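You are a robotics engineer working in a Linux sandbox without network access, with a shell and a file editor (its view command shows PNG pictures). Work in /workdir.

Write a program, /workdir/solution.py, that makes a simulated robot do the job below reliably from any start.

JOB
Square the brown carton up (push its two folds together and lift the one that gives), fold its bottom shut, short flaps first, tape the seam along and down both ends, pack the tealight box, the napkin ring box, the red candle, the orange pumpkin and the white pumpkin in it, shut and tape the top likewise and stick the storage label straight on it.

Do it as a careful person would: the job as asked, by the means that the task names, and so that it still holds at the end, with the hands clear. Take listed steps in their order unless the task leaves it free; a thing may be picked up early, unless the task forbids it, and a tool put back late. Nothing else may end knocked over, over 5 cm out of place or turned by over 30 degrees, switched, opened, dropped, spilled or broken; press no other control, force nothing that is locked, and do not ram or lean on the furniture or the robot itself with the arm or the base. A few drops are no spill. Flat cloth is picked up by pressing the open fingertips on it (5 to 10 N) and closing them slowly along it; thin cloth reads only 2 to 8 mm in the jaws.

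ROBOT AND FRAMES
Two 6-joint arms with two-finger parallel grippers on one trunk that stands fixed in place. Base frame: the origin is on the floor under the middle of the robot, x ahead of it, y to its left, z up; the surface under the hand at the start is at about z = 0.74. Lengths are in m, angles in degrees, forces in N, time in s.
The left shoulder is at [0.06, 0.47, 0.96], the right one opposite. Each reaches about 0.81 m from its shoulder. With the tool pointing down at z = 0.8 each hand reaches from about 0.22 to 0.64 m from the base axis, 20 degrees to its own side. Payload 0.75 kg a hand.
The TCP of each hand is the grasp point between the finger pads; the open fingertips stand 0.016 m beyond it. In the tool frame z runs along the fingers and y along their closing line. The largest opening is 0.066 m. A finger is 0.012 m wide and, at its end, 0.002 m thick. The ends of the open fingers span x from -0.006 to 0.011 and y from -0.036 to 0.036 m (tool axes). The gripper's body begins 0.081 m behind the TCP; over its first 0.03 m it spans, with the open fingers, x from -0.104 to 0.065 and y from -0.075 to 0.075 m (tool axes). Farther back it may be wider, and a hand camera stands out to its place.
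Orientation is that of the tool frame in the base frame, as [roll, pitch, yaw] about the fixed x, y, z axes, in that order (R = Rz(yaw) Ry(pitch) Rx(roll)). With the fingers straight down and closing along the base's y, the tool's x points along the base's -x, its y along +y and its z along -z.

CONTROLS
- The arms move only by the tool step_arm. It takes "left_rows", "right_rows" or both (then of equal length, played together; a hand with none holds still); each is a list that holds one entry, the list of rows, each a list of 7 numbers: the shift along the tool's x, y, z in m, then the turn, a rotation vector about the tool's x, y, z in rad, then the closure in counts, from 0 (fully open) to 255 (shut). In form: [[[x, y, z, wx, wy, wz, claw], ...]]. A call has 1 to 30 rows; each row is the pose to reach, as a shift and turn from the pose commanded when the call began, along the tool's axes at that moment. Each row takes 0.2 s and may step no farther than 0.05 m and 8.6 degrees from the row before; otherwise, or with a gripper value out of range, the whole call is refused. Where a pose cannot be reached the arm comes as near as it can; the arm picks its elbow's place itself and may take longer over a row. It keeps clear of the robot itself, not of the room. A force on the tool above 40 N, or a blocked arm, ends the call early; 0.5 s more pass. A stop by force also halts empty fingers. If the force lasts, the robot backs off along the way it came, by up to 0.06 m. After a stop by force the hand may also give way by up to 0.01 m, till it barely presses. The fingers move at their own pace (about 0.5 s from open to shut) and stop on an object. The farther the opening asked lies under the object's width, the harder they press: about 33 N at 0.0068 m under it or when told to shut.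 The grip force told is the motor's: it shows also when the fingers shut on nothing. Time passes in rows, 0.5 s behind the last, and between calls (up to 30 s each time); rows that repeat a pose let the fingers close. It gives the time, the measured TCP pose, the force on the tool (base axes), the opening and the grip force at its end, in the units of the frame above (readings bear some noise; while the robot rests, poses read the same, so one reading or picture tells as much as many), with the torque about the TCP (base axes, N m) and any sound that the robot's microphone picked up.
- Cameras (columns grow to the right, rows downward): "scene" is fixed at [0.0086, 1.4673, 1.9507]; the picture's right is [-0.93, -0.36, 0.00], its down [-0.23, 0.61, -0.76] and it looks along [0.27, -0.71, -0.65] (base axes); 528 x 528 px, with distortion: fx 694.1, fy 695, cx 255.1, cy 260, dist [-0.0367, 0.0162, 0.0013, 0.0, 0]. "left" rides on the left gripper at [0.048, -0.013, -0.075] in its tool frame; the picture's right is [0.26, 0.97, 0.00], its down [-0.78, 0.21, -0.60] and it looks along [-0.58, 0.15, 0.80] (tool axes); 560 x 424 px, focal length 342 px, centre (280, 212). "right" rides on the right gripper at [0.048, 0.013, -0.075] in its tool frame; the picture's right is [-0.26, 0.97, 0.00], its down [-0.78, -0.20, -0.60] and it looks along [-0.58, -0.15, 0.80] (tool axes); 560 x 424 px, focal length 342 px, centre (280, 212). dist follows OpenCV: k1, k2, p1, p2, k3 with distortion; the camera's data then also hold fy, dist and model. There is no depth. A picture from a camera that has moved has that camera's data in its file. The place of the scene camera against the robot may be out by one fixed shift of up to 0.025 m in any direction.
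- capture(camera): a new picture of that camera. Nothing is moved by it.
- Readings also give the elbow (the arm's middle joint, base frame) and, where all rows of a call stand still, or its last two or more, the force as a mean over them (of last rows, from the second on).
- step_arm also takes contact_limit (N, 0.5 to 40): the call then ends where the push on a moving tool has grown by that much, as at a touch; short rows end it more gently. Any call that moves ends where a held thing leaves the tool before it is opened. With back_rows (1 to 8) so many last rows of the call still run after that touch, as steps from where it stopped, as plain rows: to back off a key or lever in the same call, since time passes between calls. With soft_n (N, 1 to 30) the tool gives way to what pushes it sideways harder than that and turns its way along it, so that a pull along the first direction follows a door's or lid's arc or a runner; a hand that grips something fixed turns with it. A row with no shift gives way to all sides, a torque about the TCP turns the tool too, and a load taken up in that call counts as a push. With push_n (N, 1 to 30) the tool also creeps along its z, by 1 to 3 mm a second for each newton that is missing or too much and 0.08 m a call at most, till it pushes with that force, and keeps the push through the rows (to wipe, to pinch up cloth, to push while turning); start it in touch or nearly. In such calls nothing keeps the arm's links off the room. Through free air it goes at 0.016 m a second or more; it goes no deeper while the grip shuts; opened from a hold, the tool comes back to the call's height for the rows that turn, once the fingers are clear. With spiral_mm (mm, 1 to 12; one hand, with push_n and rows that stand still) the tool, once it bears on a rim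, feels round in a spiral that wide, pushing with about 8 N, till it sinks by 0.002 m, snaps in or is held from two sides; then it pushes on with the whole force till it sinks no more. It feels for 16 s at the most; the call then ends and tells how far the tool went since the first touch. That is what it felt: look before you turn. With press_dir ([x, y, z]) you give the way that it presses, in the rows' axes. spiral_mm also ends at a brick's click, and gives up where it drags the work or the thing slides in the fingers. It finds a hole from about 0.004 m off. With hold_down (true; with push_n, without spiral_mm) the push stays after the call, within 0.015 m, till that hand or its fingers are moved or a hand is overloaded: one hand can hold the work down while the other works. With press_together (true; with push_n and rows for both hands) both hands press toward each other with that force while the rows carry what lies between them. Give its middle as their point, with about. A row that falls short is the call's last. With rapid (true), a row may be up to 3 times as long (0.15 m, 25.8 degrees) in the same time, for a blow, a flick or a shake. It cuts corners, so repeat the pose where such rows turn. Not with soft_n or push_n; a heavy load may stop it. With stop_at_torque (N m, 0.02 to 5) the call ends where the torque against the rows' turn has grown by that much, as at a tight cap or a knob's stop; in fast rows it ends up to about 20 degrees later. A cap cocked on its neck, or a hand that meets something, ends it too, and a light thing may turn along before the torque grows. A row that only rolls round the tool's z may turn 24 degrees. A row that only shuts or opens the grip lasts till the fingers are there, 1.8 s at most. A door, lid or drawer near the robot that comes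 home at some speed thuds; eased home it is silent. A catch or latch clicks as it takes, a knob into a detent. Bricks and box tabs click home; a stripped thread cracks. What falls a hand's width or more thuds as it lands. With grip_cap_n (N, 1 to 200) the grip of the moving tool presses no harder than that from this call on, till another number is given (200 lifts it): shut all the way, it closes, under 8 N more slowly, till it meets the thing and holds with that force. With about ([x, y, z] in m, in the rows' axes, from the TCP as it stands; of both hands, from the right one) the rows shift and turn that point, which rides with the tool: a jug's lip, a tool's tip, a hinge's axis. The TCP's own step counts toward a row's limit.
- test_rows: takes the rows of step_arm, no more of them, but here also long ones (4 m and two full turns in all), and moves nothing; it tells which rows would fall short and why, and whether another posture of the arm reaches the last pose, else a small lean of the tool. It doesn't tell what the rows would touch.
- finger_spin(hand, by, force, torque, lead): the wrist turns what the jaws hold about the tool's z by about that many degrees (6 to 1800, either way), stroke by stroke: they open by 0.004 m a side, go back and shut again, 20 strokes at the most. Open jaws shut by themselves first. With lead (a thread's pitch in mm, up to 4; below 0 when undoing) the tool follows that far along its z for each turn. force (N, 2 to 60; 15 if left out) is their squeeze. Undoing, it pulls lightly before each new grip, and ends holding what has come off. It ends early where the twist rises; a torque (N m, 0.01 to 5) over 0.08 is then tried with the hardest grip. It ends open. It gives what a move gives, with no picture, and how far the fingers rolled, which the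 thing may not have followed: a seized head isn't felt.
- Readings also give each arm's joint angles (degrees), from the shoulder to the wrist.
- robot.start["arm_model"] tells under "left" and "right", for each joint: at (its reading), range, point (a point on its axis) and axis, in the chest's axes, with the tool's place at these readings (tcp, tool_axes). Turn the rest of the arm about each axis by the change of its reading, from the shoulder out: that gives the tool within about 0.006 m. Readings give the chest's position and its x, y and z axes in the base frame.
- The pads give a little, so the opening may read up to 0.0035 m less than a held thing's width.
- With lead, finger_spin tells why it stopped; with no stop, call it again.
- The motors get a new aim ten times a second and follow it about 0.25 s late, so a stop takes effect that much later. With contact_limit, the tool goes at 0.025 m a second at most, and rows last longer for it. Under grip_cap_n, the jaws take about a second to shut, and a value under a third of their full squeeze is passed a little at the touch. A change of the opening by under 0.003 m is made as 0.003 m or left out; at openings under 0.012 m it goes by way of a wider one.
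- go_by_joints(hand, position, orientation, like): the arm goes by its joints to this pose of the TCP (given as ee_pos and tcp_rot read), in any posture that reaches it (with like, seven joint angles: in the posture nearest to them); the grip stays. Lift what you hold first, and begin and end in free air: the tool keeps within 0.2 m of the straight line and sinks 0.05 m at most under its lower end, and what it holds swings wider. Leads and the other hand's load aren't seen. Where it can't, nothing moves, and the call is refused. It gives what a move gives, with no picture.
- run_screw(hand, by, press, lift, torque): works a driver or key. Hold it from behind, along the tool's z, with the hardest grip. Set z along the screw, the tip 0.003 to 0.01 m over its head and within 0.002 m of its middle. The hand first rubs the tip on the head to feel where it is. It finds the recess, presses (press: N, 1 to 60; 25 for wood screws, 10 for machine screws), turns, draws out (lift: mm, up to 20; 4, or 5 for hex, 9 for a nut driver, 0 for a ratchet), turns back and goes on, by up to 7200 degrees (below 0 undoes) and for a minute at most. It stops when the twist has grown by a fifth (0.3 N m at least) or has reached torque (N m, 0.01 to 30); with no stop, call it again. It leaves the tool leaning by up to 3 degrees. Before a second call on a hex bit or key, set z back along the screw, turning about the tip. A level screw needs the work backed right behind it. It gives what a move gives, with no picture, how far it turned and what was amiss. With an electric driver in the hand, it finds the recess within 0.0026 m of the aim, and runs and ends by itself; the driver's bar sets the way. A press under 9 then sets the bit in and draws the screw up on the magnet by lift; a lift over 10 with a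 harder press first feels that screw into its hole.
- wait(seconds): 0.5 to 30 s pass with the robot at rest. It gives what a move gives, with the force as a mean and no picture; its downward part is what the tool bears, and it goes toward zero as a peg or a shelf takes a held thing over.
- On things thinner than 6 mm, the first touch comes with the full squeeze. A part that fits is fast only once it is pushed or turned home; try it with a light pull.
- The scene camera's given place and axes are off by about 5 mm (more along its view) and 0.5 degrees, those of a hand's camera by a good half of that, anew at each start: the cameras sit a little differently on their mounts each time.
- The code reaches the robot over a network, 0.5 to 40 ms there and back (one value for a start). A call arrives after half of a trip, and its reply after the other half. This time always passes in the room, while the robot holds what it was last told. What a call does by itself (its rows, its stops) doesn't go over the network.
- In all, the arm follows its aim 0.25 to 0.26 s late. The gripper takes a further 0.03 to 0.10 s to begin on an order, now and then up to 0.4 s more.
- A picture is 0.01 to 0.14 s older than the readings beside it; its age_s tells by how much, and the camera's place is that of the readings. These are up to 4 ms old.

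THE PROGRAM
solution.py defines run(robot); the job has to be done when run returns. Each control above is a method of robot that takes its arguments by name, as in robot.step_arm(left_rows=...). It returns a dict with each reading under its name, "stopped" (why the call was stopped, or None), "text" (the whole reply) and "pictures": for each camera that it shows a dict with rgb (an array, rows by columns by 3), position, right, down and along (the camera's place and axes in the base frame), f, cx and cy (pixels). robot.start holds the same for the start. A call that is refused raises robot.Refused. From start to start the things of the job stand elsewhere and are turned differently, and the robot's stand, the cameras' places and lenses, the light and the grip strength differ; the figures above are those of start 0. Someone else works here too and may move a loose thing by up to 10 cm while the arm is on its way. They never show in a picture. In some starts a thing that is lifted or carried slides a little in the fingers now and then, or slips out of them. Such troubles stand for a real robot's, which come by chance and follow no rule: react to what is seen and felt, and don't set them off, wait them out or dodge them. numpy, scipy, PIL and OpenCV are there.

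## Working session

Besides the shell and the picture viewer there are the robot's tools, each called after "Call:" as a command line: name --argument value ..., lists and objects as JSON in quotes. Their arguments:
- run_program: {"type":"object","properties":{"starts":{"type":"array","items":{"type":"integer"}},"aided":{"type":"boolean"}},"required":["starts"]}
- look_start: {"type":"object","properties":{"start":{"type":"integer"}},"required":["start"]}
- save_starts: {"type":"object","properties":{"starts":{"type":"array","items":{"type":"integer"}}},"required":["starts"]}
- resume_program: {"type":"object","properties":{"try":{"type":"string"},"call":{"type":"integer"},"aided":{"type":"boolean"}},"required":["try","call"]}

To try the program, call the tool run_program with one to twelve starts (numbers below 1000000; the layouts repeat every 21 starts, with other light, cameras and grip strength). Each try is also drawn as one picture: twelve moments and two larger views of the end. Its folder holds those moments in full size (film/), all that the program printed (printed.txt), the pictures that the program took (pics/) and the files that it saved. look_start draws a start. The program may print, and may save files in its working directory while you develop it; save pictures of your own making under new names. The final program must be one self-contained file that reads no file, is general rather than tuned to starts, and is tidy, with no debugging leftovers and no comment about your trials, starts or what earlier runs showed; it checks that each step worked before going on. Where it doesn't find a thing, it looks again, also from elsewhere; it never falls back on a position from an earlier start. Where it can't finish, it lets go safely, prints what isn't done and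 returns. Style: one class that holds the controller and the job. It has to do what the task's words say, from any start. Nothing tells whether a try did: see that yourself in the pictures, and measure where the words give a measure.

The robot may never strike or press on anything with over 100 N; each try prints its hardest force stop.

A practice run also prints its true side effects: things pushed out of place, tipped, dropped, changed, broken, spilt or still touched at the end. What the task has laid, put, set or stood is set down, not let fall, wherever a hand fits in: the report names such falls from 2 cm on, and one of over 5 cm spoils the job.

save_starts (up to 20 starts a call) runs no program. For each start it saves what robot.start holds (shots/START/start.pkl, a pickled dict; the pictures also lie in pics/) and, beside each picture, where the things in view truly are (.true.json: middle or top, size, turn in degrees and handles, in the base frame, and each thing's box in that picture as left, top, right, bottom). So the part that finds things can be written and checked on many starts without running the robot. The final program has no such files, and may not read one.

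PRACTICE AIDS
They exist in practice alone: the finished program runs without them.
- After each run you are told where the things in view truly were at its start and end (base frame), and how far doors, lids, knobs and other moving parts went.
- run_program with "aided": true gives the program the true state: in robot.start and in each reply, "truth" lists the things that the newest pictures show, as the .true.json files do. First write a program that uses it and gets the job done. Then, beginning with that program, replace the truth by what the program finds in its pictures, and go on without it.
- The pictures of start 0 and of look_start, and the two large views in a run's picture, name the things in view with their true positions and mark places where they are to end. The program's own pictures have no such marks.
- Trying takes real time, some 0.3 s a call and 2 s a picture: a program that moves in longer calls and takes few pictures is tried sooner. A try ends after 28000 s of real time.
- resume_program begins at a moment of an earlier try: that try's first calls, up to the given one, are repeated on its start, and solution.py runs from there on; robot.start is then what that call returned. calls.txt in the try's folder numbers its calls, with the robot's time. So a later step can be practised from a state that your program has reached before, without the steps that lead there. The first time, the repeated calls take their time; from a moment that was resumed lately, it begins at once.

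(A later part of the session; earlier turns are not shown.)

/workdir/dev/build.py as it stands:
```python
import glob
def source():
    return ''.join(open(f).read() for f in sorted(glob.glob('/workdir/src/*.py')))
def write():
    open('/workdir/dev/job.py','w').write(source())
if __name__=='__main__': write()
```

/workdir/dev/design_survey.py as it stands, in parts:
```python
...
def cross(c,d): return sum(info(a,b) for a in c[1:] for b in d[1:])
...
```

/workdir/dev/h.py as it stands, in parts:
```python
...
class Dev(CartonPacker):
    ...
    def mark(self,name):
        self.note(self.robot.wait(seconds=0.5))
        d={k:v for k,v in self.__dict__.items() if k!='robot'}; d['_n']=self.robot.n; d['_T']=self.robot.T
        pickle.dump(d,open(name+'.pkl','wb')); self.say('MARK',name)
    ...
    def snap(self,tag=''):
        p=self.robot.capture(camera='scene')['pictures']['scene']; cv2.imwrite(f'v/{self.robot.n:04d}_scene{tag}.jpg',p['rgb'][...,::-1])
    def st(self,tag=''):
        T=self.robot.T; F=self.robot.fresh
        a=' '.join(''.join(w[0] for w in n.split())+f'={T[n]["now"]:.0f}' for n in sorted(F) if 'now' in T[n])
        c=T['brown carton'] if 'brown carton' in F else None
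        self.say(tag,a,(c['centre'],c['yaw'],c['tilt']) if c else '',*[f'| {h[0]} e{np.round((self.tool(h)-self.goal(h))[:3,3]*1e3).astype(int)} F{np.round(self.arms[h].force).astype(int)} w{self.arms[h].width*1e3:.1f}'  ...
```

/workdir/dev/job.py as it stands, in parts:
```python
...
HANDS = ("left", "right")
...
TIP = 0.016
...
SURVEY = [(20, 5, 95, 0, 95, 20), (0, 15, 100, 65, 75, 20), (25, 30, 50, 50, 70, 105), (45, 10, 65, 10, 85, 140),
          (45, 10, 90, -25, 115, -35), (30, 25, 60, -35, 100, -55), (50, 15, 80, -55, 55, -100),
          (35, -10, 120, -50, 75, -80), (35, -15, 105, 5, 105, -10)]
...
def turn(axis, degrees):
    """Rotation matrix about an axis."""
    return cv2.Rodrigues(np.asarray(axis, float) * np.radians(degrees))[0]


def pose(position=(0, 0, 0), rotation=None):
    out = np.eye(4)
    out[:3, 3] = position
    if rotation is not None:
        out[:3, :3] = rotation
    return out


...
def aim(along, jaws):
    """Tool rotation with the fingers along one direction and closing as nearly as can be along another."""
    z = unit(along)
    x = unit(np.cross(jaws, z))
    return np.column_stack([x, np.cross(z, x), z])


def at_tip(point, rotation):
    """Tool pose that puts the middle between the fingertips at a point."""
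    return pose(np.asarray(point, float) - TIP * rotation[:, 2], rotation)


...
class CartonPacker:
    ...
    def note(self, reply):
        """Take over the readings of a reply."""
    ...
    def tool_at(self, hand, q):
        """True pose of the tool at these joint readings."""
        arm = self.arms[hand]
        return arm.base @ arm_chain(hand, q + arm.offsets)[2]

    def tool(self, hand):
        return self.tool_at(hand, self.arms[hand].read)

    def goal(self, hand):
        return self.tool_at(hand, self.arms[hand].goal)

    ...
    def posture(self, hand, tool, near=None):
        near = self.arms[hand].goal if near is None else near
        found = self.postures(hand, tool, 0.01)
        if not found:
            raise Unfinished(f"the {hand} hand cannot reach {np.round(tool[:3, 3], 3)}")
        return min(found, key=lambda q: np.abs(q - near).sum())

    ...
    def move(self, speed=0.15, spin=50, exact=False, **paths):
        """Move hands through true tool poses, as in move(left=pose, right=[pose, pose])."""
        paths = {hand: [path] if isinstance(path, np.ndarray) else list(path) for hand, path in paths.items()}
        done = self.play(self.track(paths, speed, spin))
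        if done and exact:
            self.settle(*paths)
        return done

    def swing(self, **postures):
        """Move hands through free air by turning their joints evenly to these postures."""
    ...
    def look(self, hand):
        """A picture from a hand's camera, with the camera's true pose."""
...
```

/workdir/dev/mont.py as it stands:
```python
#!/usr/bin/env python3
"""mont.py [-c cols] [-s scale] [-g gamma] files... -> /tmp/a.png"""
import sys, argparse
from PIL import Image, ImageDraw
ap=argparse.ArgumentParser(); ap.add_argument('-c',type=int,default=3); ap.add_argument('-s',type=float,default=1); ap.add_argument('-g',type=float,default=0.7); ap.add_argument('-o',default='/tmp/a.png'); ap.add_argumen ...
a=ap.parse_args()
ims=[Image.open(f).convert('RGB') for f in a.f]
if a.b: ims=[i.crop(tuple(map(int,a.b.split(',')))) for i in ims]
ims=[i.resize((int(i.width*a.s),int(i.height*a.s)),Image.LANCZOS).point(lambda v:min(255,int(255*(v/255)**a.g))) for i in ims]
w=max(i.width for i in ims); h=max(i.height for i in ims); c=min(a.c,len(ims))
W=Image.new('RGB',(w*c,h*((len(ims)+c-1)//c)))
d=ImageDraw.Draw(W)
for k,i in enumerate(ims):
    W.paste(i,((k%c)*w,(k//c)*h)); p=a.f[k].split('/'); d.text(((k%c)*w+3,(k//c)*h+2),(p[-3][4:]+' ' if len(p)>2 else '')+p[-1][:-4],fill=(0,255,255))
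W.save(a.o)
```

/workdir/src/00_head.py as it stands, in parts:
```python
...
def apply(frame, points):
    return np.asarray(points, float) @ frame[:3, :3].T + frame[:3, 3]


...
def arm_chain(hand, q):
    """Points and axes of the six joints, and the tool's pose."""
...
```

View /tmp/a.png

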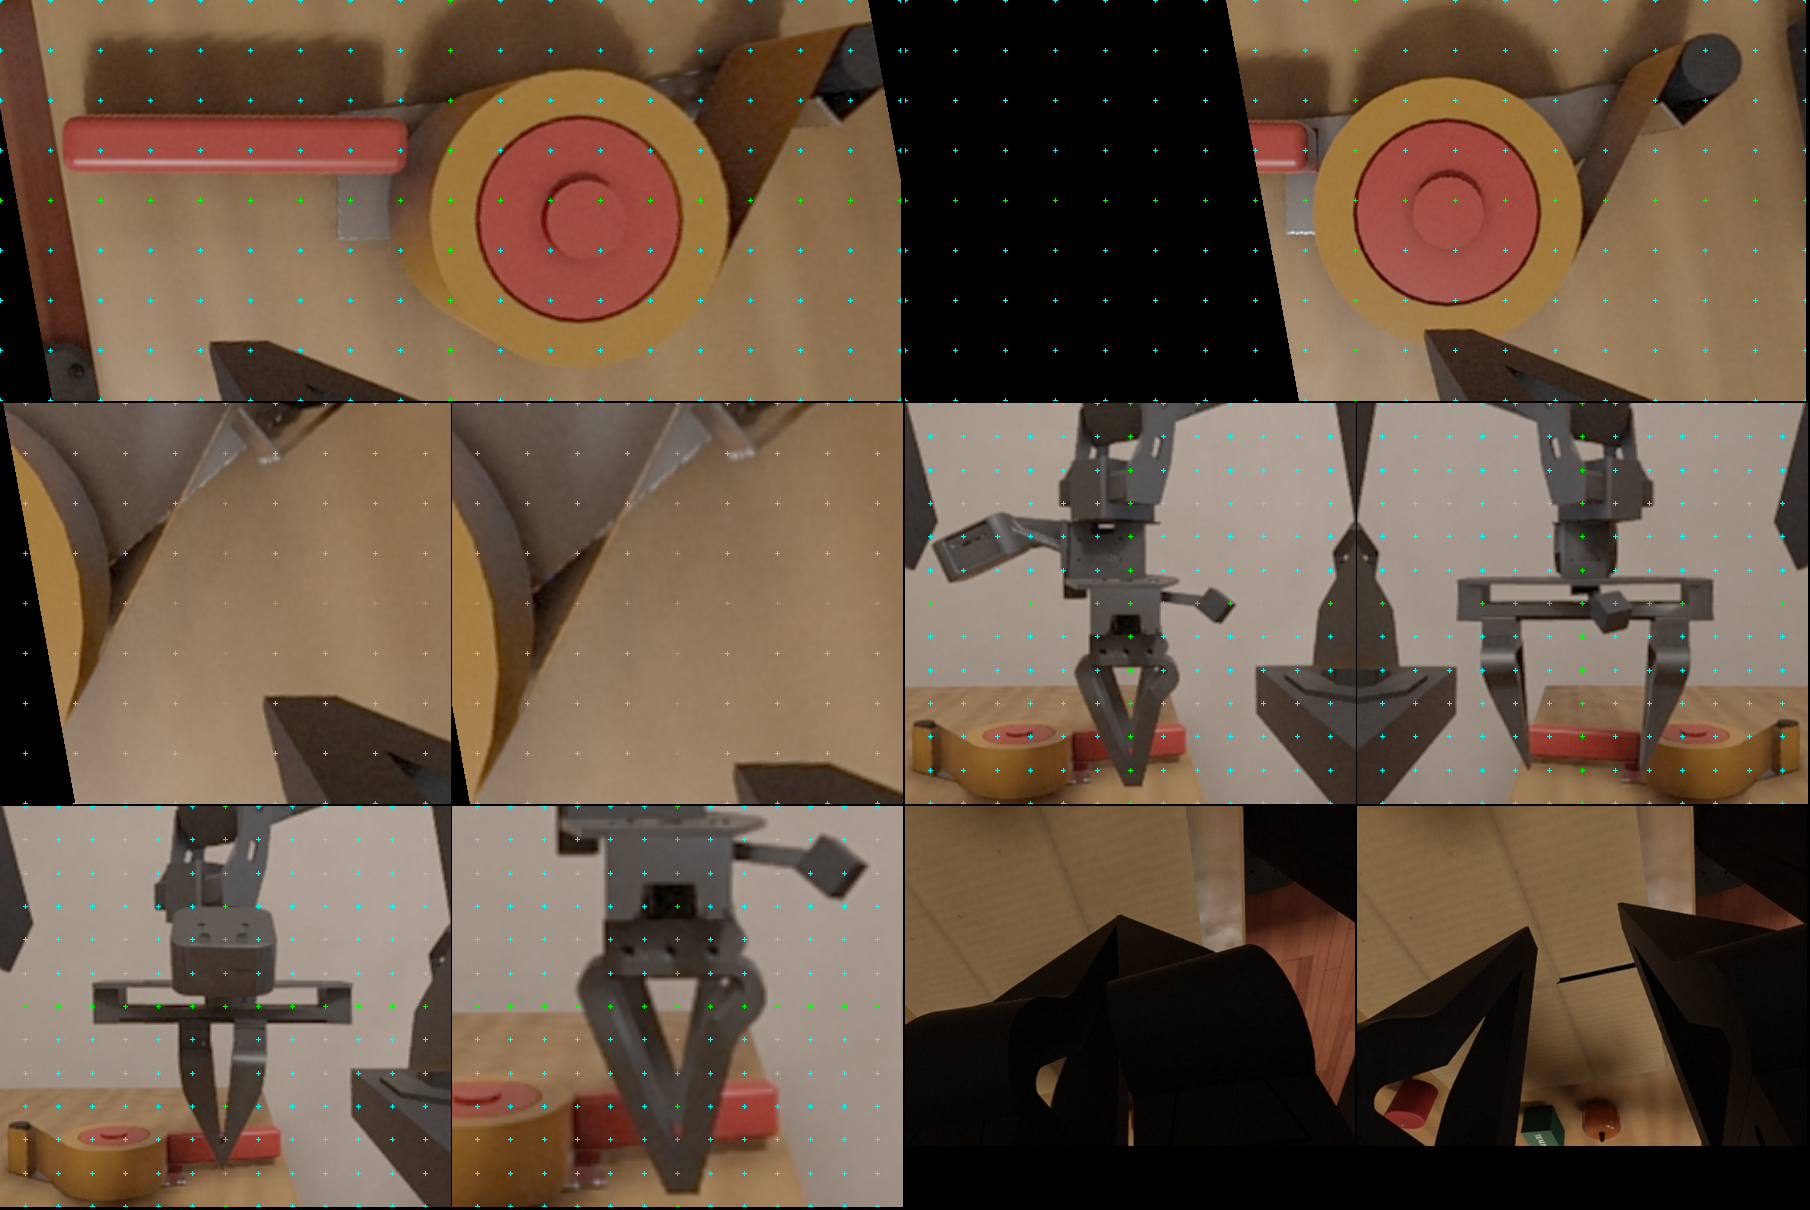

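```bash
cd /workdir
cat > solution.py <<'E'
import sys; sys.path.insert(0,'/workdir/dev')
from h import *
def run(robot):
    J=Dev(robot,'005_start5/cal'); F=J.flat
    def go(**k): J.swing(**{h:J.posture(h,T,np.radians(SURVEY[0])) for h,T in k.items()})
    def rt(p,t):
        R=turn(X,t)@aim(-Z,Y); return F@pose(np.array(p)-R@[0.002,-0.033,TIP],R)
    def lf(p,t): return F@at_tip(p,turn(X,-t)@aim(-Z,X))
    go(left=lf([0,0.14,0.12],20),right=rt([0,-0.305,0.12],25))
    J.look('left'); J.look('right')
    J.move(left=lf([0,0.135,0.004],20),right=rt([0,-0.305,0.004],25),exact=True); J.st(); J.look('left'); J.look('right')
    J.move(left=lf([0,0.127,0.001],20),right=rt([0,-0.286,0.001],25),speed=0.02); J.st()
    for a in (6,12,20,30,45,60,75,90,100):
        r=0.165; t=np.radians(a)
        J.move(right=rt([0,-0.12-r*np.cos(t),r*np.sin(t)],25+a*0.2),speed=0.04); J.st(a)
        if a in (12,45,90): J.snap(); J.look('right')
    J.mark('up')
    for a in (90,80,70,60,45):
        t=np.radians(a); J.move(right=rt([0,-0.12-r*np.cos(t),r*np.sin(t)],25+a*0.2),speed=0.04); J.st(a)
    J.snap()
    for k in range(3): J.note(J.robot.wait(seconds=5)); J.st()
E
```

```text
(no output)
```

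Call:
resume_program --try "005_start5" --call 39 --aided true

```text
start 5: the program ran to its end; ended at 94 s after 35 calls; force stops 0; side effects: none; picture: runs/006_start5/film.png
truly, at the start (base frame, m): brown carton middle [0.45, -0.015, 0.742], turned -90.0 degrees; tealight box middle [0.5, 0.196, 0.758], turned 86.0 degrees; brown carton inside top [0.4, -0.015, 0.828], turned -90.0 degrees; napkin ring box middle [0.525, 0.389, 0.76], turned -142.0 degrees; red candle middle [0.638, 0.074, 0.761], turned 150.0 degrees; orange pumpkin middle [0.412, 0.186, 0.762], turned -51.0 degrees; white pumpkin middle [0.377, 0.388, 0.762], turned 151.0 degrees; storage label middle [0.675, -0.44, 0.815], turned -90.0 degrees; brown carton back bottom flap middle [0.351, -0.185, 0.752], turned to 0.0 degrees (shut 90.0, open 0.0); brown carton front bottom flap middle [0.351, -0.015, 0.742], turned to 0.0 degrees (shut 90.0, open 0.0); brown carton right bottom flap middle [0.355, -0.22, 0.745], turned to -0.0 degrees (shut 90.0, open 0.0); brown carton left bottom flap middle [0.355, 0.02, 0.749], turned to 0.0 degrees (shut 90.0, open 0.0); brown carton back wall middle [0.45, -0.185, 0.752], turned to 178.0 degrees (shut 90.0, open 0.0); brown carton left wall middle [0.45, 0.02, 0.749], turned to 2.0 degrees (shut 90.0, open 0.0); brown carton right wall middle [0.45, -0.22, 0.745], turned to 2.0 degrees (shut 90.0, open 0.0); brown carton back top flap middle [0.549, -0.185, 0.752], turned to 0.0 degrees (shut 90.0, open 0.0)
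truly, at the end (base frame, m): brown carton middle [0.45, -0.011, 0.742], turned -90.0 degrees; tealight box middle [0.5, 0.197, 0.758], turned 86.0 degrees; napkin ring box middle [0.525, 0.389, 0.76], turned -142.0 degrees; red candle middle [0.638, 0.074, 0.761], turned 150.0 degrees; orange pumpkin middle [0.412, 0.186, 0.762], turned -51.0 degrees; white pumpkin middle [0.377, 0.388, 0.762], turned 151.0 degrees; storage label middle [0.675, -0.44, 0.815], turned -90.0 degrees; brown carton left wall middle [0.45, 0.024, 0.749], turned to 2.0 degrees (shut 90.0, open 0.0); brown carton left bottom flap middle [0.355, 0.024, 0.749], turned to 0.0 degrees (shut 90.0, open 0.0); brown carton left top flap middle [0.545, 0.024, 0.749], turned to 0.0 degrees (shut 90.0, open 0.0); brown carton right wall middle [0.45, -0.216, 0.745], turned to 2.0 degrees (shut 90.0, open 0.0); brown carton back wall middle [0.45, -0.181, 0.752], turned to 178.0 degrees (shut 90.0, open 0.0); brown carton front bottom flap middle [0.351, -0.011, 0.742], turned to -0.0 degrees (shut 90.0, open 0.0); brown carton front top flap middle [0.549, -0.011, 0.742], turned to -0.0 degrees (shut 90.0, open 0.0); brown carton right top flap middle [0.545, -0.216, 0.745], turned to -0.0 degrees (shut 90.0, open 0.0); brown carton back top flap middle [0.549, -0.181, 0.752], turned to 0.0 degrees (shut 90.0, open 0.0)
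truly, parts that move: brown carton back bottom flap turns from 90 (shut) to 0 (open) degrees: 0 at the start, 0 to 0 on the way, 0 at the end; brown carton front bottom flap turns from 90 (shut) to 0 (open) degrees: 0 at the start, 0 to 0 on the way, -0 at the end; brown carton right bottom flap turns from 90 (shut) to 0 (open) degrees: -0 at the start, -0 to -0 on the way, -0 at the end; brown carton left bottom flap turns from 90 (shut) to 0 (open) degrees: 0 at the start, 0 to 0 on the way, 0 at the end; brown carton back wall turns from 90 (shut) to 0 (open) degrees: 178 at the start, 178 to 178 on the way, 178 at the end; brown carton left wall turns from 90 (shut) to 0 (open) degrees: 2 at the start, 2 to 2 on the way, 2 at the end; brown carton right wall turns from 90 (shut) to 0 (open) degrees: 2 at the start, 2 to 2 on the way, 2 at the end; brown carton back top flap turns from 90 (shut) to 0 (open) degrees: 0 at the start, 0 to 0 on the way, 0 at the end
 l e[0 0 2] F[-5  2  2] w65.9 | r e[ 1 -1  0] F[ 3  2 -3] w65.9
[54 59s] 20 btf=0 bw=178 lbf=0 ltf=0 lw=2 rbf=-0 rtf=-0 rw=2 ([0.45, -0.011, 0.742], -90.0, 0) | l e[0 0 2] F[-4  4  2] w65.9 | r e[ 4 -1  1] F[ 1  0 -4] w65.9
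[55 61s] 30 btf=0 bw=178 lbf=0 ltf=0 lw=2 rbf=-0 rtf=-0 rw=2 ([0.45, -0.011, 0.742], -90.0, 0) | l e[0 0 2] F[-5  3  2] w65.9 | r e[ 3 -2  1] F[ 1  0 -4] w65.9
[56 62s] 45 bw=178 fbf=-0 ftf=-0 lbf=0 ltf=0 lw=2 rtf=-0 rw=2 ([0.45, -0.011, 0.742], -90.0, 0) | l e[0 0 2] F[-4  3  2] w65.9 | r e[ 2 -2  1] F[ 0  0 -4] w65.9
[59 64s] 60 btf=0 bw=178 fbf=-0 ftf=-0 lbf=0 ltf=0 lw=2 rtf=-0 rw=2 ([0.45, -0.011, 0.742], -90.0, 0) | l e[0 0 2] F[-4  3  1] w65.9 | r e[ 3 -1  0] F[ 1  1 -3] w65.9
[60 66s] 75 bbf=0 btf=0 bw=178 fbf=-0 ftf=-0 lbf=0 ltf=0 lw=2 rw=2 ([0.45, -0.011, 0.742], -90.0, 0) | l e[0 0 2] F[-4  3  2] w65.9 | r e[3 0 2] F[-3 -2  0] w65.9
[61 68s] 90 bbf=0 btf=0 bw=178 fbf=-0 ftf=-0 lbf=0 ltf=0 lw=2 rw=2 ([0.45, -0.011, 0.742], -90.0, 0) | l e[0 0 2] F[-4  4  2] w65.9 | r e[ 3 -1  2] F[-4 -3  1] w65.9
[64 69s] 100 btf=0 bw=178 fbf=-0 ftf=-0 lbf=0 ltf=0 lw=2 rw=2 ([0.45, -0.011, 0.742], -90.0, 0) | l e[0 0 2] F[-5  3  2] w65.9 | r e[ 4 -1  2] F[-4 -3  0] w65.9
[65 70s] MARK up
[66 71s] 90 btf=0 bw=178 fbf=-0 ftf=-0 lbf=0 ltf=0 lw=2 rw=2 ([0.45, -0.011, 0.742], -90.0, 0) | l e[0 0 2] F[-5  3  2] w65.9 | r e[3 1 0] F[ 6  3 -3] w65.9
[67 73s] 80 btf=0 bw=178 fbf=-0 ftf=-0 lbf=0 ltf=0 lw=2 rw=2 ([0.45, -0.011, 0.742], -90.0, 0) | l e[0 0 2] F[-5  4  1] w65.9 | r e[ 2 -1  1] F[ 6  3 -2] w65.9
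[68 74s] 70 btf=0 bw=178 fbf=-0 ftf=-0 lbf=0 ltf=0 lw=2 rw=2 ([0.45, -0.011, 0.742], -90.0, 0) | l e[0 0 2] F[-4  4  3] w65.9 | r e[3 0 0] F[ 5  3 -2] w65.9
[69 75s] 60 btf=0 bw=178 fbf=-0 ftf=-0 lbf=0 ltf=0 lw=2 rw=2 ([0.45, -0.011, 0.742], -90.0, 0) | l e[0 0 2] F[-5  3  2] w65.9 | r e[ 3 -2  0] F[ 5  1 -2] w65.9
[70 77s] 45 bw=178 fbf=-0 ftf=-0 lbf=0 ltf=0 lw=2 rtf=-0 rw=2 ([0.45, -0.011, 0.742], -90.0, 0) | l e[0 0 2] F[-5  3  2] w65.9 | r e[ 3 -1  1] F[ 0 -1  3] w65.9
[72 83s]  btf=0 bw=178 fbf=-0 ftf=-0 lbf=0 ltf=0 lw=2 rtf=-0 rw=2 ([0.45, -0.011, 0.742], -90.0, 0) | l e[0 0 2] F[-4  4  2] w65.9 | r e[ 3 -1  1] F[1 0 2] w65.9
[73 88s]  btf=0 bw=178 fbf=-0 ftf=-0 lbf=0 ltf=0 lw=2 rtf=-0 rw=2 ([0.45, -0.011, 0.742], -90.0, 0) | l e[0 0 2] F[-5  3  2] w65.9 | r e[ 3 -1  1] F[0 0 3] w65.9
[74 94s]  btf=0 bw=178 fbf=-0 ftf=-0 lbf=0 ltf=0 lw=2 rtf=-0 rw=2 ([0.45, -0.011, 0.742], -90.0, 0) | l e[0 0 2] F[-5  4  2] w65.9 | r e[ 3 -1  1] F[0 1 2] w65.9
```

```bash
cd /workdir; head -8 runs/006_start5/printed.txt | cut -c1-200; head -3 runs/006_start5/calls.txt; tail -1 runs/006_start5/calls.txt; dev/mont.py -c 3 -s 0.8 $(ls runs/006_start5/v/*.jpg | head -6)
```

```text
resumed 39 48.0 48.0
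[46 54s]  bbf=0 btf=0 bw=178 lbf=0 ltf=0 lw=2 rbf=-0 rtf=-0 rw=2 ([0.45, -0.015, 0.742], -90.0, 0) | l e[-1  0  0] F[ 0  0 -4] w65.9 | r e[-1  0 -1] F[ 3 -1 -4] w65.9
[49 56s]  bbf=0 btf=0 bw=178 lbf=0 ltf=0 lw=2 rbf=-0 rtf=-0 rw=2 ([0.45, -0.014, 0.742], -90.0, 0) | l e[0 0 2] F[-4  4  1] w65.9 | r e[ 3 -3  1] F[-4 -1  2] w65.9
[50 57s] 6 bbf=0 btf=0 bw=178 lbf=0 ltf=0 lw=2 rbf=-0 rtf=-0 rw=2 ([0.45, -0.011, 0.742], -90.0, 0) | l e[0 0 2] F[-4  4  2] w65.9 | r e[ 2 -1  0] F[ 4  2 -4] w65.9
[51 58s] 12 bbf=0 btf=0 bw=178 lbf=0 ltf=0 lw=2 rbf=-0 rtf=-0 rw=2 ([0.45, -0.011, 0.742], -90.0, 0) | l e[0 0 2] F[-5  2  2] w65.9 | r e[ 1 -1  0] F[ 3  2 -3] w65.9
[54 59s] 20 btf=0 bw=178 lbf=0 ltf=0 lw=2 rbf=-0 rtf=-0 rw=2 ([0.45, -0.011, 0.742], -90.0, 0) | l e[0 0 2] F[-4  4  2] w65.9 | r e[ 4 -1  1] F[ 1  0 -4] w65.9
[55 61s] 30 btf=0 bw=178 lbf=0 ltf=0 lw=2 rbf=-0 rtf=-0 rw=2 ([0.45, -0.011, 0.742], -90.0, 0) | l e[0 0 2] F[-5  3  2] w65.9 | r e[ 3 -2  1] F[ 1  0 -4] w65.9
[56 62s] 45 bw=178 fbf=-0 ftf=-0 lbf=0 ltf=0 lw=2 rtf=-0 rw=2 ([0.45, -0.011, 0.742], -90.0, 0) | l e[0 0 2] F[-4  3  2] w65.9 | r e[ 2 -2  1] F[ 0  0 -4] w65.9
1 1.0 s go_by_joints
2 2.4 s go_by_joints
3 3.1 s step_arm
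74 93.6 s wait
```

View /tmp/a.png

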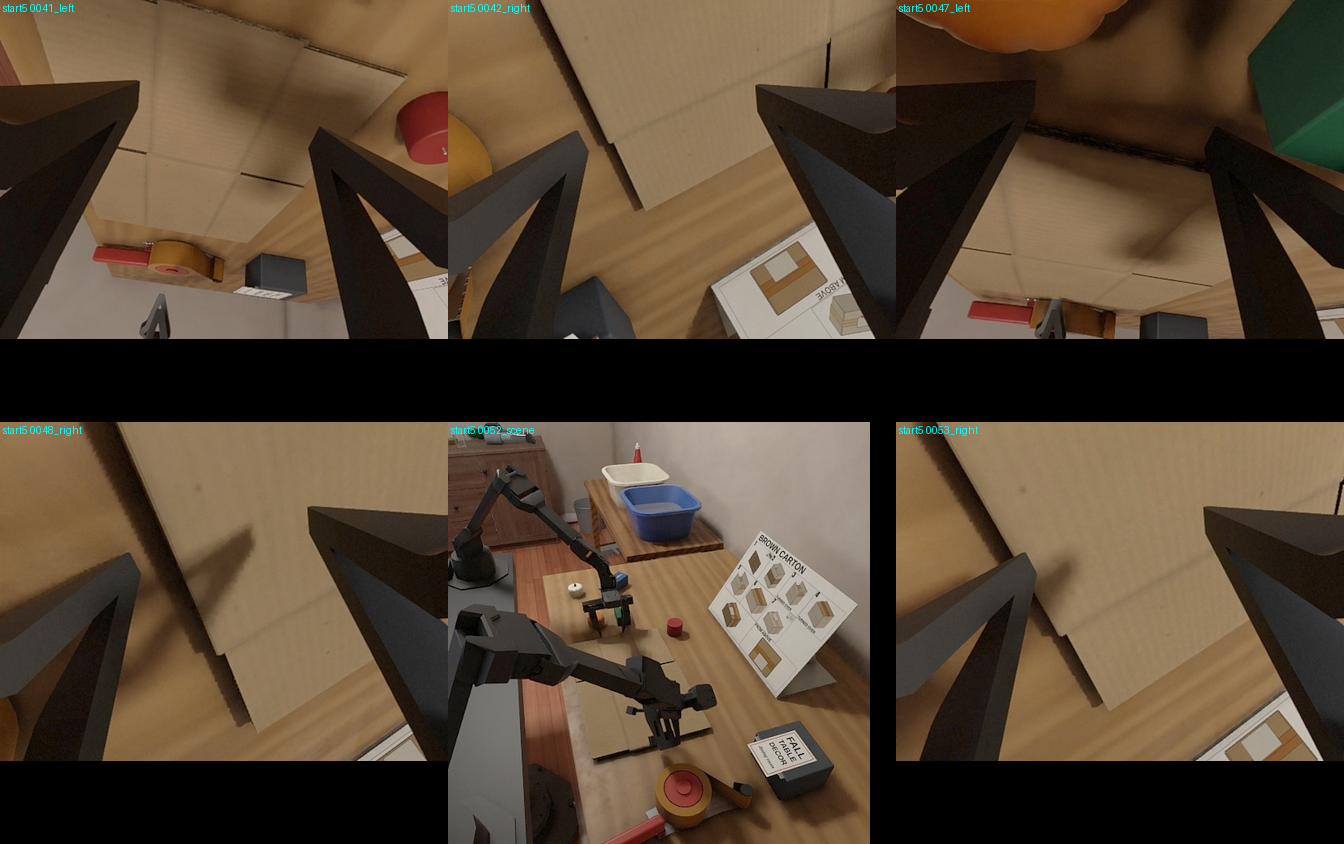

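```bash
cd /workdir; python3 - <<'E'
s=open('dev/h.py').read()
s=s.replace("for n in sorted(F) if 'now' in T[n])","for n in sorted(F) if 'now' in T[n] and abs(T[n]['now'])>0.6 and n!='back wall' and not(n=='left wall' and 'right wall' in F))")
s=s.replace("(c['centre'],c['yaw'],c['tilt']) if c else ''","'C(%d %d %d y%d t%d)'%(*np.round(np.array(c['centre'])*1e3),c['yaw'],c['tilt']) if c else ''")
s=s.replace("f'| {h[0]} e{np.round((self.tool(h)-self.goal(h))[:3,3]*1e3).astype(int)} F{np.round(self.arms[h].force).astype(int)} w{self.arms[h].width*1e3:.1f}' for h in HANDS","'|%s e%d,%d,%d F%d,%d,%d w%.1f'%(h[0],*np.round((self.tool(h)-self.goal(h))[:3,3]*1e3),*np.round(self.arms[h].force),self.arms[h].width*1e3) for h in HANDS if h[0] in hands").replace("def st(self,tag=''):","def st(self,tag='',hands='lr'):")
open('dev/h.py','w').write(s)
E
cat > solution.py <<'E'
import sys; sys.path.insert(0,'/workdir/dev')
from h import *
def run(robot):
    J=Dev(robot,'005_start5/cal'); F=J.flat
    def go(**k): J.swing(**{h:J.posture(h,T,np.radians(SURVEY[0])) for h,T in k.items()})
    def rt(p,t):
        R=turn(X,t)@aim(-Z,Y); return F@pose(np.array(p)-R@[0.002,-0.033,TIP],R)
    def lf(p,t): return F@at_tip(p,turn(X,-t)@aim(-Z,X))
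    go(left=lf([0,0.135,0.12],12),right=rt([0,-0.305,0.12],30))
    J.move(left=lf([0,0.132,0.004],12),right=rt([0,-0.305,0.004],30),exact=True); J.st()
    J.move(left=lf([0,0.122,0.001],12),right=rt([0,-0.278,0.001],30),speed=0.02); J.st()
    for a in (6,12,20,30,45,60,70):
        r=0.157; t=np.radians(a)
        J.move(right=rt([0,-0.12-r*np.cos(t),r*np.sin(t)],30+a*0.1),speed=0.04); J.st(a)
        if a in (12,45,70): J.snap(); J.look('right')
    J.mark('up')
    for a in (60,50,40,30,20):
        t=np.radians(a); J.move(right=rt([0,-0.12-r*np.cos(t),r*np.sin(t)],30+a*0.1),speed=0.04); J.st(a)
    J.snap()
    for k in range(2): J.note(J.robot.wait(seconds=5)); J.st()
E
```

```text
(no output)
```

Call:
resume_program --try "005_start5" --call 39 --aided true

```text
start 5: the program ran to its end; ended at 83 s after 26 calls; force stops 0; side effects: decor carton right is still touched; picture: runs/007_start5/film.png
truly, at the start (base frame, m): brown carton middle [0.45, -0.015, 0.742], turned -90.0 degrees; tealight box middle [0.5, 0.196, 0.758], turned 86.0 degrees; brown carton inside top [0.4, -0.015, 0.828], turned -90.0 degrees; napkin ring box middle [0.525, 0.389, 0.76], turned -142.0 degrees; red candle middle [0.638, 0.074, 0.761], turned 150.0 degrees; orange pumpkin middle [0.412, 0.186, 0.762], turned -51.0 degrees; white pumpkin middle [0.377, 0.388, 0.762], turned 151.0 degrees; storage label middle [0.675, -0.44, 0.815], turned -90.0 degrees; brown carton back bottom flap middle [0.351, -0.185, 0.752], turned to 0.0 degrees (shut 90.0, open 0.0); brown carton front bottom flap middle [0.351, -0.015, 0.742], turned to 0.0 degrees (shut 90.0, open 0.0); brown carton right bottom flap middle [0.355, -0.22, 0.745], turned to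 -0.0 degrees (shut 90.0, open 0.0); brown carton left bottom flap middle [0.355, 0.02, 0.749], turned to 0.0 degrees (shut 90.0, open 0.0); brown carton back wall middle [0.45, -0.185, 0.752], turned to 178.0 degrees (shut 90.0, open 0.0); brown carton left wall middle [0.45, 0.02, 0.749], turned to 2.0 degrees (shut 90.0, open 0.0); brown carton right wall middle [0.45, -0.22, 0.745], turned to 2.0 degrees (shut 90.0, open 0.0); brown carton back top flap middle [0.549, -0.185, 0.752], turned to 0.0 degrees (shut 90.0, open 0.0)
truly, at the end (base frame, m): brown carton middle [0.451, -0.01, 0.761], turned -90.0 degrees; tealight box middle [0.5, 0.196, 0.758], turned 86.0 degrees; brown carton inside top [0.402, 0.003, 0.847], turned -90.0 degrees; napkin ring box middle [0.525, 0.389, 0.76], turned -142.0 degrees; red candle middle [0.638, 0.074, 0.761], turned 150.0 degrees; orange pumpkin middle [0.412, 0.186, 0.762], turned -51.0 degrees; white pumpkin middle [0.377, 0.388, 0.762], turned 151.0 degrees; storage label middle [0.675, -0.44, 0.815], turned -90.0 degrees; brown carton right wall middle [0.452, -0.213, 0.797], turned to 2.1 degrees (shut 90.0, open 0.0); brown carton left wall middle [0.451, 0.025, 0.762], turned to 2.1 degrees (shut 90.0, open 0.0); brown carton back wall middle [0.452, -0.177, 0.798], turned to 177.9 degrees (shut 90.0, open 0.0); brown carton right top flap middle [0.547, -0.212, 0.797], turned to -0.0 degrees (shut 90.0, open 0.0); brown carton right bottom flap middle [0.357, -0.213, 0.797], turned to -0.0 degrees (shut 90.0, open 0.0); brown carton left bottom flap middle [0.356, 0.025, 0.762], turned to 0.0 degrees (shut 90.0, open 0.0); brown carton left top flap middle [0.546, 0.026, 0.762], turned to 0.0 degrees (shut 90.0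, open 0.0); brown carton back top flap middle [0.551, -0.176, 0.798], turned to 0.0 degrees (shut 90.0, open 0.0)
truly, parts that move: brown carton back bottom flap turns from 90 (shut) to 0 (open) degrees: 0 at the start, 0 to 0 on the way, 0 at the end; brown carton front bottom flap turns from 90 (shut) to 0 (open) degrees: 0 at the start, 0 to 0 on the way, 0 at the end; brown carton right bottom flap turns from 90 (shut) to 0 (open) degrees: -0 at the start, -0 to -0 on the way, -0 at the end; brown carton left bottom flap turns from 90 (shut) to 0 (open) degrees: 0 at the start, 0 to 0 on the way, 0 at the end; brown carton back wall turns from 90 (shut) to 0 (open) degrees: 178 at the start, 177.9 to 178 on the way, 177.9 at the end; brown carton left wall turns from 90 (shut) to 0 (open) degrees: 2 at the start, 2 to 2.1 on the way, 2.1 at the end; brown carton right wall turns from 90 (shut) to 0 (open) degrees: 2 at the start, 2 to 2.1 on the way, 2.1 at the end; brown carton back top flap turns from 90 (shut) to 0 (open) degrees: 0 at the start, 0 to 0 on the way, 0 at the end
resumed 39 48.0 48.0
[42 53s]  rw=2 C(450 -15 742 y-90 t0) |l e1,-1,-1 F-4,4,2 w65.9 |r e0,1,0 F-4,-1,3 w65.9
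[43 55s]  rw=2 C(451 -10 742 y-90 t0) |l e1,1,-1 F-5,6,2 w65.9 |r e5,-5,-1 F-5,-4,2 w65.9
[44 56s] 6 rw=2 C(450 -10 746 y-90 t2) |l e2,2,-1 F-6,7,2 w65.9 |r e3,-6,-3 F4,-1,-4 w65.9
[45 57s] 12 rw=2 C(451 -9 750 y-90 t4) |l e2,2,-1 F-6,7,4 w65.9 |r e4,-7,-3 F0,-4,-5 w65.9
[48 58s] 20 rw=2 C(452 -8 757 y-90 t7) |l e2,3,-1 F-6,7,3 w65.9 |r e7,-10,-1 F3,-4,-5 w65.9
[49 60s] 30 rw=2 C(453 -6 766 y-90 t11) |l e3,4,-1 F-7,8,4 w65.9 |r e7,-11,-2 F-1,-6,-4 w65.9
[50 61s] 45 rw=2 C(453 -2 781 y-90 t19) |l e4,4,-1 F-4,6,2 w65.9 |r e4,-5,-2 F1,-2,-3 w65.9
[53 63s] 60 rw=2 C(453 2 793 y-90 t25) |l e3,4,-2 F-5,4,2 w65.9 |r e4,-3,-2 F1,0,-4 w65.9
[54 64s] 70 rw=2 C(452 5 801 y-90 t30) |l e2,3,-2 F-4,5,1 w65.9 |r e2,-1,-1 F-4,-3,0 w65.9
[57 65s] MARK up
[58 67s] 60 rw=2 C(451 0 794 y-90 t26) |l e1,1,-1 F-4,4,2 w65.9 |r e2,0,-1 F6,2,-2 w65.9
[59 68s] 50 rw=2 C(451 -4 787 y-90 t22) |l e0,0,-1 F-5,4,1 w65.9 |r e1,-1,-1 F1,0,2 w65.9
[60 70s] 40 rw=2 C(451 -7 779 y-90 t18) |l e0,0,-1 F-5,4,2 w65.9 |r e1,0,-1 F1,0,2 w65.9
[61 71s] 30 rw=2 C(451 -9 770 y-90 t14) |l e0,0,-1 F-4,4,2 w65.9 |r e1,1,0 F-1,0,2 w65.9
[62 72s] 20 rw=2 C(451 -11 761 y-90 t9) |l e0,0,-1 F-4,4,2 w65.9 |r e2,1,-1 F0,0,2 w65.9
[64 78s]  rw=2 C(451 -11 761 y-90 t9) |l e0,0,-1 F-4,3,2 w65.9 |r e2,1,-1 F0,0,1 w65.9
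[65 83s]  rw=2 C(451 -10 761 y-90 t9) |l e0,0,-1 F-3,3,1 w65.9 |r e2,1,-1 F0,1,2 w65.9
```

```bash
cd /workdir; cat > solution.py <<'E'
import sys; sys.path.insert(0,'/workdir/dev')
from h import *
def run(robot):
    J=Dev(robot,'005_start5/cal'); F=J.flat
    def go(**k): J.swing(**{h:J.posture(h,T,np.radians(SURVEY[0])) for h,T in k.items()})
    def rt(p,t):
        R=turn(X,t)@aim(-Z,Y); return F@pose(np.array(p)-R@[0.002,-0.033,TIP],R)
    def lf(p,t): return F@at_tip(p,turn(X,-t)@aim(-Z,X))
    go(left=lf([0,0.135,0.12],12),right=rt([0,-0.305,0.12],30))
    J.move(left=lf([0,0.132,0.004],12),right=rt([0,-0.305,0.004],30),exact=True); J.st()
    J.move(left=lf([0,0.120,0.000],12),right=rt([0,-0.278,0.001],30),speed=0.02); J.st()
    J.move(right=rt([0,-0.275,0.02],30),speed=0.02); J.st()
    for k in range(1,9):
        J.move(left=lf([0,0.120-0.002*k,0.000],12),right=rt([0,-0.275+0.004*k,0.02],30),speed=0.02); J.st(k)
        if J.robot.T['right wall']['now']>6: break
    for a in (45,60,70):
        r=0.157; t=np.radians(a)
        J.move(left=lf([0,0.120,0.000],12),right=rt([0,-0.12-r*np.cos(t),r*np.sin(t)],30+a*0.1),speed=0.04); J.st(a)
    J.snap(); J.look('right')
    J.mark('up')
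    for a in (60,50,40,30,20):
        t=np.radians(a); J.move(right=rt([0,-0.12-r*np.cos(t),r*np.sin(t)],30+a*0.1),speed=0.04); J.st(a)
    J.snap()
    for k in range(2): J.note(J.robot.wait(seconds=5)); J.st()
E
```

```text
(no output)
```

Call:
resume_program --try "005_start5" --call 39 --aided true

```text
start 5: the program ran to its end; ended at 88 s after 28 calls; force stops 0; side effects: decor carton right is still touched; picture: runs/008_start5/film.png
truly, at the start (base frame, m): brown carton middle [0.45, -0.015, 0.742], turned -90.0 degrees; tealight box middle [0.5, 0.196, 0.758], turned 86.0 degrees; brown carton inside top [0.4, -0.015, 0.828], turned -90.0 degrees; napkin ring box middle [0.525, 0.389, 0.76], turned -142.0 degrees; red candle middle [0.638, 0.074, 0.761], turned 150.0 degrees; orange pumpkin middle [0.412, 0.186, 0.762], turned -51.0 degrees; white pumpkin middle [0.377, 0.388, 0.762], turned 151.0 degrees; storage label middle [0.675, -0.44, 0.815], turned -90.0 degrees; brown carton back bottom flap middle [0.351, -0.185, 0.752], turned to 0.0 degrees (shut 90.0, open 0.0); brown carton front bottom flap middle [0.351, -0.015, 0.742], turned to 0.0 degrees (shut 90.0, open 0.0); brown carton right bottom flap middle [0.355, -0.22, 0.745], turned to -0.0 degrees (shut 90.0, open 0.0); brown carton left bottom flap middle [0.355, 0.02, 0.749], turned to 0.0 degrees (shut 90.0, open 0.0); brown carton back wall middle [0.45, -0.185, 0.752], turned to 178.0 degrees (shut 90.0, open 0.0); brown carton left wall middle [0.45, 0.02, 0.749], turned to 2.0 degrees (shut 90.0, open 0.0); brown carton right wall middle [0.45, -0.22, 0.745], turned to 2.0 degrees (shut 90.0, open 0.0); brown carton back top flap middle [0.549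, -0.185, 0.752], turned to 0.0 degrees (shut 90.0, open 0.0)
truly, at the end (base frame, m): brown carton middle [0.44, -0.013, 0.761], turned -90.0 degrees; tealight box middle [0.5, 0.196, 0.758], turned 86.0 degrees; brown carton inside top [0.39, 0.001, 0.846], turned -90.0 degrees; napkin ring box middle [0.525, 0.389, 0.76], turned -142.0 degrees; red candle middle [0.638, 0.074, 0.761], turned 150.0 degrees; orange pumpkin middle [0.412, 0.186, 0.762], turned -51.0 degrees; white pumpkin middle [0.377, 0.388, 0.762], turned 151.0 degrees; storage label middle [0.675, -0.44, 0.815], turned -90.0 degrees; brown carton right wall middle [0.44, -0.215, 0.797], turned to 2.1 degrees (shut 90.0, open 0.0); brown carton left wall middle [0.44, 0.023, 0.762], turned to 2.1 degrees (shut 90.0, open 0.0); brown carton back wall middle [0.44, -0.179, 0.798], turned to 177.9 degrees (shut 90.0, open 0.0); brown carton right top flap middle [0.535, -0.215, 0.796], turned to -0.0 degrees (shut 90.0, open 0.0); brown carton right bottom flap middle [0.345, -0.215, 0.796], turned to -0.0 degrees (shut 90.0, open 0.0); brown carton left top flap middle [0.535, 0.023, 0.762], turned to 0.0 degrees (shut 90.0, open 0.0); brown carton back top flap middle [0.539, -0.179, 0.798], turned to 0.0 degrees (shut 90.0, open 0.0); brown carton left bottom flap middle [0.345, 0.023, 0.762], turned to 0.0 degrees (shut 90.0, open 0.0)
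truly, parts that move: brown carton back bottom flap turns from 90 (shut) to 0 (open) degrees: 0 at the start, 0 to 0 on the way, 0 at the end; brown carton front bottom flap turns from 90 (shut) to 0 (open) degrees: 0 at the start, 0 to 0 on the way, 0 at the end; brown carton right bottom flap turns from 90 (shut) to 0 (open) degrees: -0 at the start, -0 to -0 on the way, -0 at the end; brown carton left bottom flap turns from 90 (shut) to 0 (open) degrees: 0 at the start, 0 to 0 on the way, 0 at the end; brown carton back wall turns from 90 (shut) to 0 (open) degrees: 178 at the start, 177.9 to 178 on the way, 177.9 at the end; brown carton left wall turns from 90 (shut) to 0 (open) degrees: 2 at the start, 2 to 2.1 on the way, 2.1 at the end; brown carton right wall turns from 90 (shut) to 0 (open) degrees: 2 at the start, 2 to 2.1 on the way, 2.1 at the end; brown carton back top flap turns from 90 (shut) to 0 (open) degrees: 0 at the start, 0 to 0 on the way, 0 at the end
resumed 39 48.0 48.0
[43 54s]  rw=2 C(450 -15 742 y-90 t0) |l e0,0,-1 F-4,4,3 w65.9 |r e0,-1,0 F-1,0,1 w65.9
[44 56s]  rw=2 C(450 -12 742 y-90 t0) |l e1,2,-1 F-5,7,2 w65.9 |r e4,-7,-1 F-6,-5,5 w65.9
[45 57s]  rw=2 C(450 -11 747 y-89 t2) |l e3,3,-1 F-5,7,3 w65.9 |r e5,-9,-3 F1,-1,-4 w65.9
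[46 58s] 1 rw=2 C(450 -11 747 y-89 t2) |l e5,5,-1 F-6,8,3 w65.9 |r e6,-12,-3 F-3,-4,2 w65.9
[47 58s] 2 rw=2 C(451 -10 747 y-89 t2) |l e6,8,-1 F-5,9,2 w65.9 |r e9,-15,-2 F-4,-7,2 w65.9
[48 59s] 3 rw=2 C(452 -9 747 y-89 t2) |l e9,10,-1 F-6,10,6 w65.9 |r e11,-19,-2 F-4,-8,2 w65.9
[49 60s] 4 rw=2 C(452 -9 747 y-89 t2) |l e10,13,-1 F-5,12,4 w65.9 |r e12,-22,-2 F-4,-10,1 w65.9
[50 61s] 5 rw=2 C(453 -8 747 y-89 t2) |l e13,15,-1 F-6,12,6 w65.9 |r e13,-25,-3 F-5,-10,1 w65.9
[51 61s] 6 rw=2 C(454 -7 747 y-89 t2) |l e15,18,-1 F-6,14,7 w65.9 |r e15,-28,-3 F-5,-12,2 w65.9
[52 62s] 7 rw=2 C(455 -7 747 y-88 t2) |l e16,21,-1 F-5,15,6 w65.9 |r e17,-32,-4 F-5,-14,3 w65.9
[53 63s] 8 rw=2 C(456 -6 747 y-88 t2) |l e19,24,-1 F-7,17,8 w65.9 |r e18,-35,-3 F-5,-14,1 w65.9
[54 66s] 45 rw=2 C(447 -3 781 y-88 t19) |l e8,6,-1 F7,-3,-2 w65.9 |r e5,-7,-2 F1,-1,-4 w65.9
[55 68s] 60 rw=2 C(442 0 794 y-89 t26) |l e6,4,-1 F7,-4,-2 w65.9 |r e2,-3,-1 F1,1,-4 w65.9
[56 69s] 70 rw=2 C(441 3 801 y-90 t30) |l e5,3,-1 F6,-4,-4 w65.9 |r e3,-4,-1 F-4,-4,0 w65.9
[59 70s] MARK up
[60 71s] 60 rw=2 C(440 -2 795 y-90 t26) |l e3,1,-1 F6,-4,-3 w65.9 |r e4,0,-2 F6,2,-3 w65.9
[61 73s] 50 rw=2 C(440 -6 787 y-90 t22) |l e2,0,-1 F7,-3,-2 w65.9 |r e3,0,-1 F0,1,1 w65.9
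[62 74s] 40 rw=2 C(440 -9 779 y-90 t18) |l e2,0,-1 F5,-4,-3 w65.9 |r e2,-2,0 F1,0,2 w65.9
[63 75s] 30 rw=2 C(440 -11 770 y-90 t14) |l e2,0,-1 F6,-4,-3 w65.9 |r e1,-2,-1 F0,0,2 w65.9
[64 76s] 20 rw=2 C(440 -13 761 y-90 t9) |l e2,0,-1 F6,-5,-2 w65.9 |r e1,-2,-1 F0,-1,2 w65.9
[66 82s]  rw=2 C(440 -13 761 y-90 t9) |l e2,0,-1 F4,-5,-3 w65.9 |r e2,-2,-1 F0,-1,2 w65.9
[67 88s]  rw=2 C(440 -13 761 y-90 t9) |l e2,0,-1 F6,-4,-4 w65.9 |r e2,-2,-1 F0,-1,1 w65.9
```

```bash
cd /workdir; cat > solution.py <<'E'
import sys; sys.path.insert(0,'/workdir/dev')
from h import *
KP=np.array([43,265,227,78,37,10.4])
def run(robot):
    J=Dev(robot,'005_start5/cal'); F=J.flat
    def go(**k): J.swing(**{h:J.posture(h,T,np.radians(SURVEY[0])) for h,T in k.items()})
    def rt(p,t):
        R=turn(X,t)@aim(-Z,Y); return F@pose(np.array(p)-R@[0.002,-0.033,TIP],R)
    def lf(p,t): return F@at_tip(p,turn(X,-t)@aim(-Z,X))
    def r2(p,t): return F@at_tip(np.array(p)-[0,0.004,0],turn(X,t)@aim(-Z,-X))
    def push(h,T,f):
        q=J.posture(h,T); P,A,t=arm_chain(h,q); return J.tool_at(h,q+np.cross(A,apply(t,[0,0,TIP])-P)@f/KP)
    go(left=lf([0,0.135,0.12],12),right=rt([0,-0.305,0.12],30))
    for fn,tr,tl in ((rt,16,24),(r2,24,24),(r2,20,18),(r2,12,24),(r2,24,12),(r2,12,12)):
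        J.move(left=lf([0,0.132,0.03],tl),right=fn([0,-0.31,0.03],tr))
        J.move(left=lf([0,0.132,0.004],tl),right=fn([0,-0.31,0.004],tr),exact=True)
        a,b=lf([0,0.123,0.001],tl),fn([0,-0.29,0.001],tr)
        J.move(left=a,right=b,speed=0.02)
        for f in (8,15,22):
            J.move(left=push('left',a,-f*Y),right=push('right',b,f*Y+Z),speed=0.03)
            if J.robot.T['right wall']['now']>5: break
        J.st((fn.__name__,tr,tl,f)); print(J.robot.T['right wall']['now'])
        if J.robot.T['right wall']['now']>5: break
        J.move(left=a,right=b,speed=0.05)
    J.snap(); J.look('right'); J.look('left')
    J.mark('up')
E
```

```text
(no output)
```

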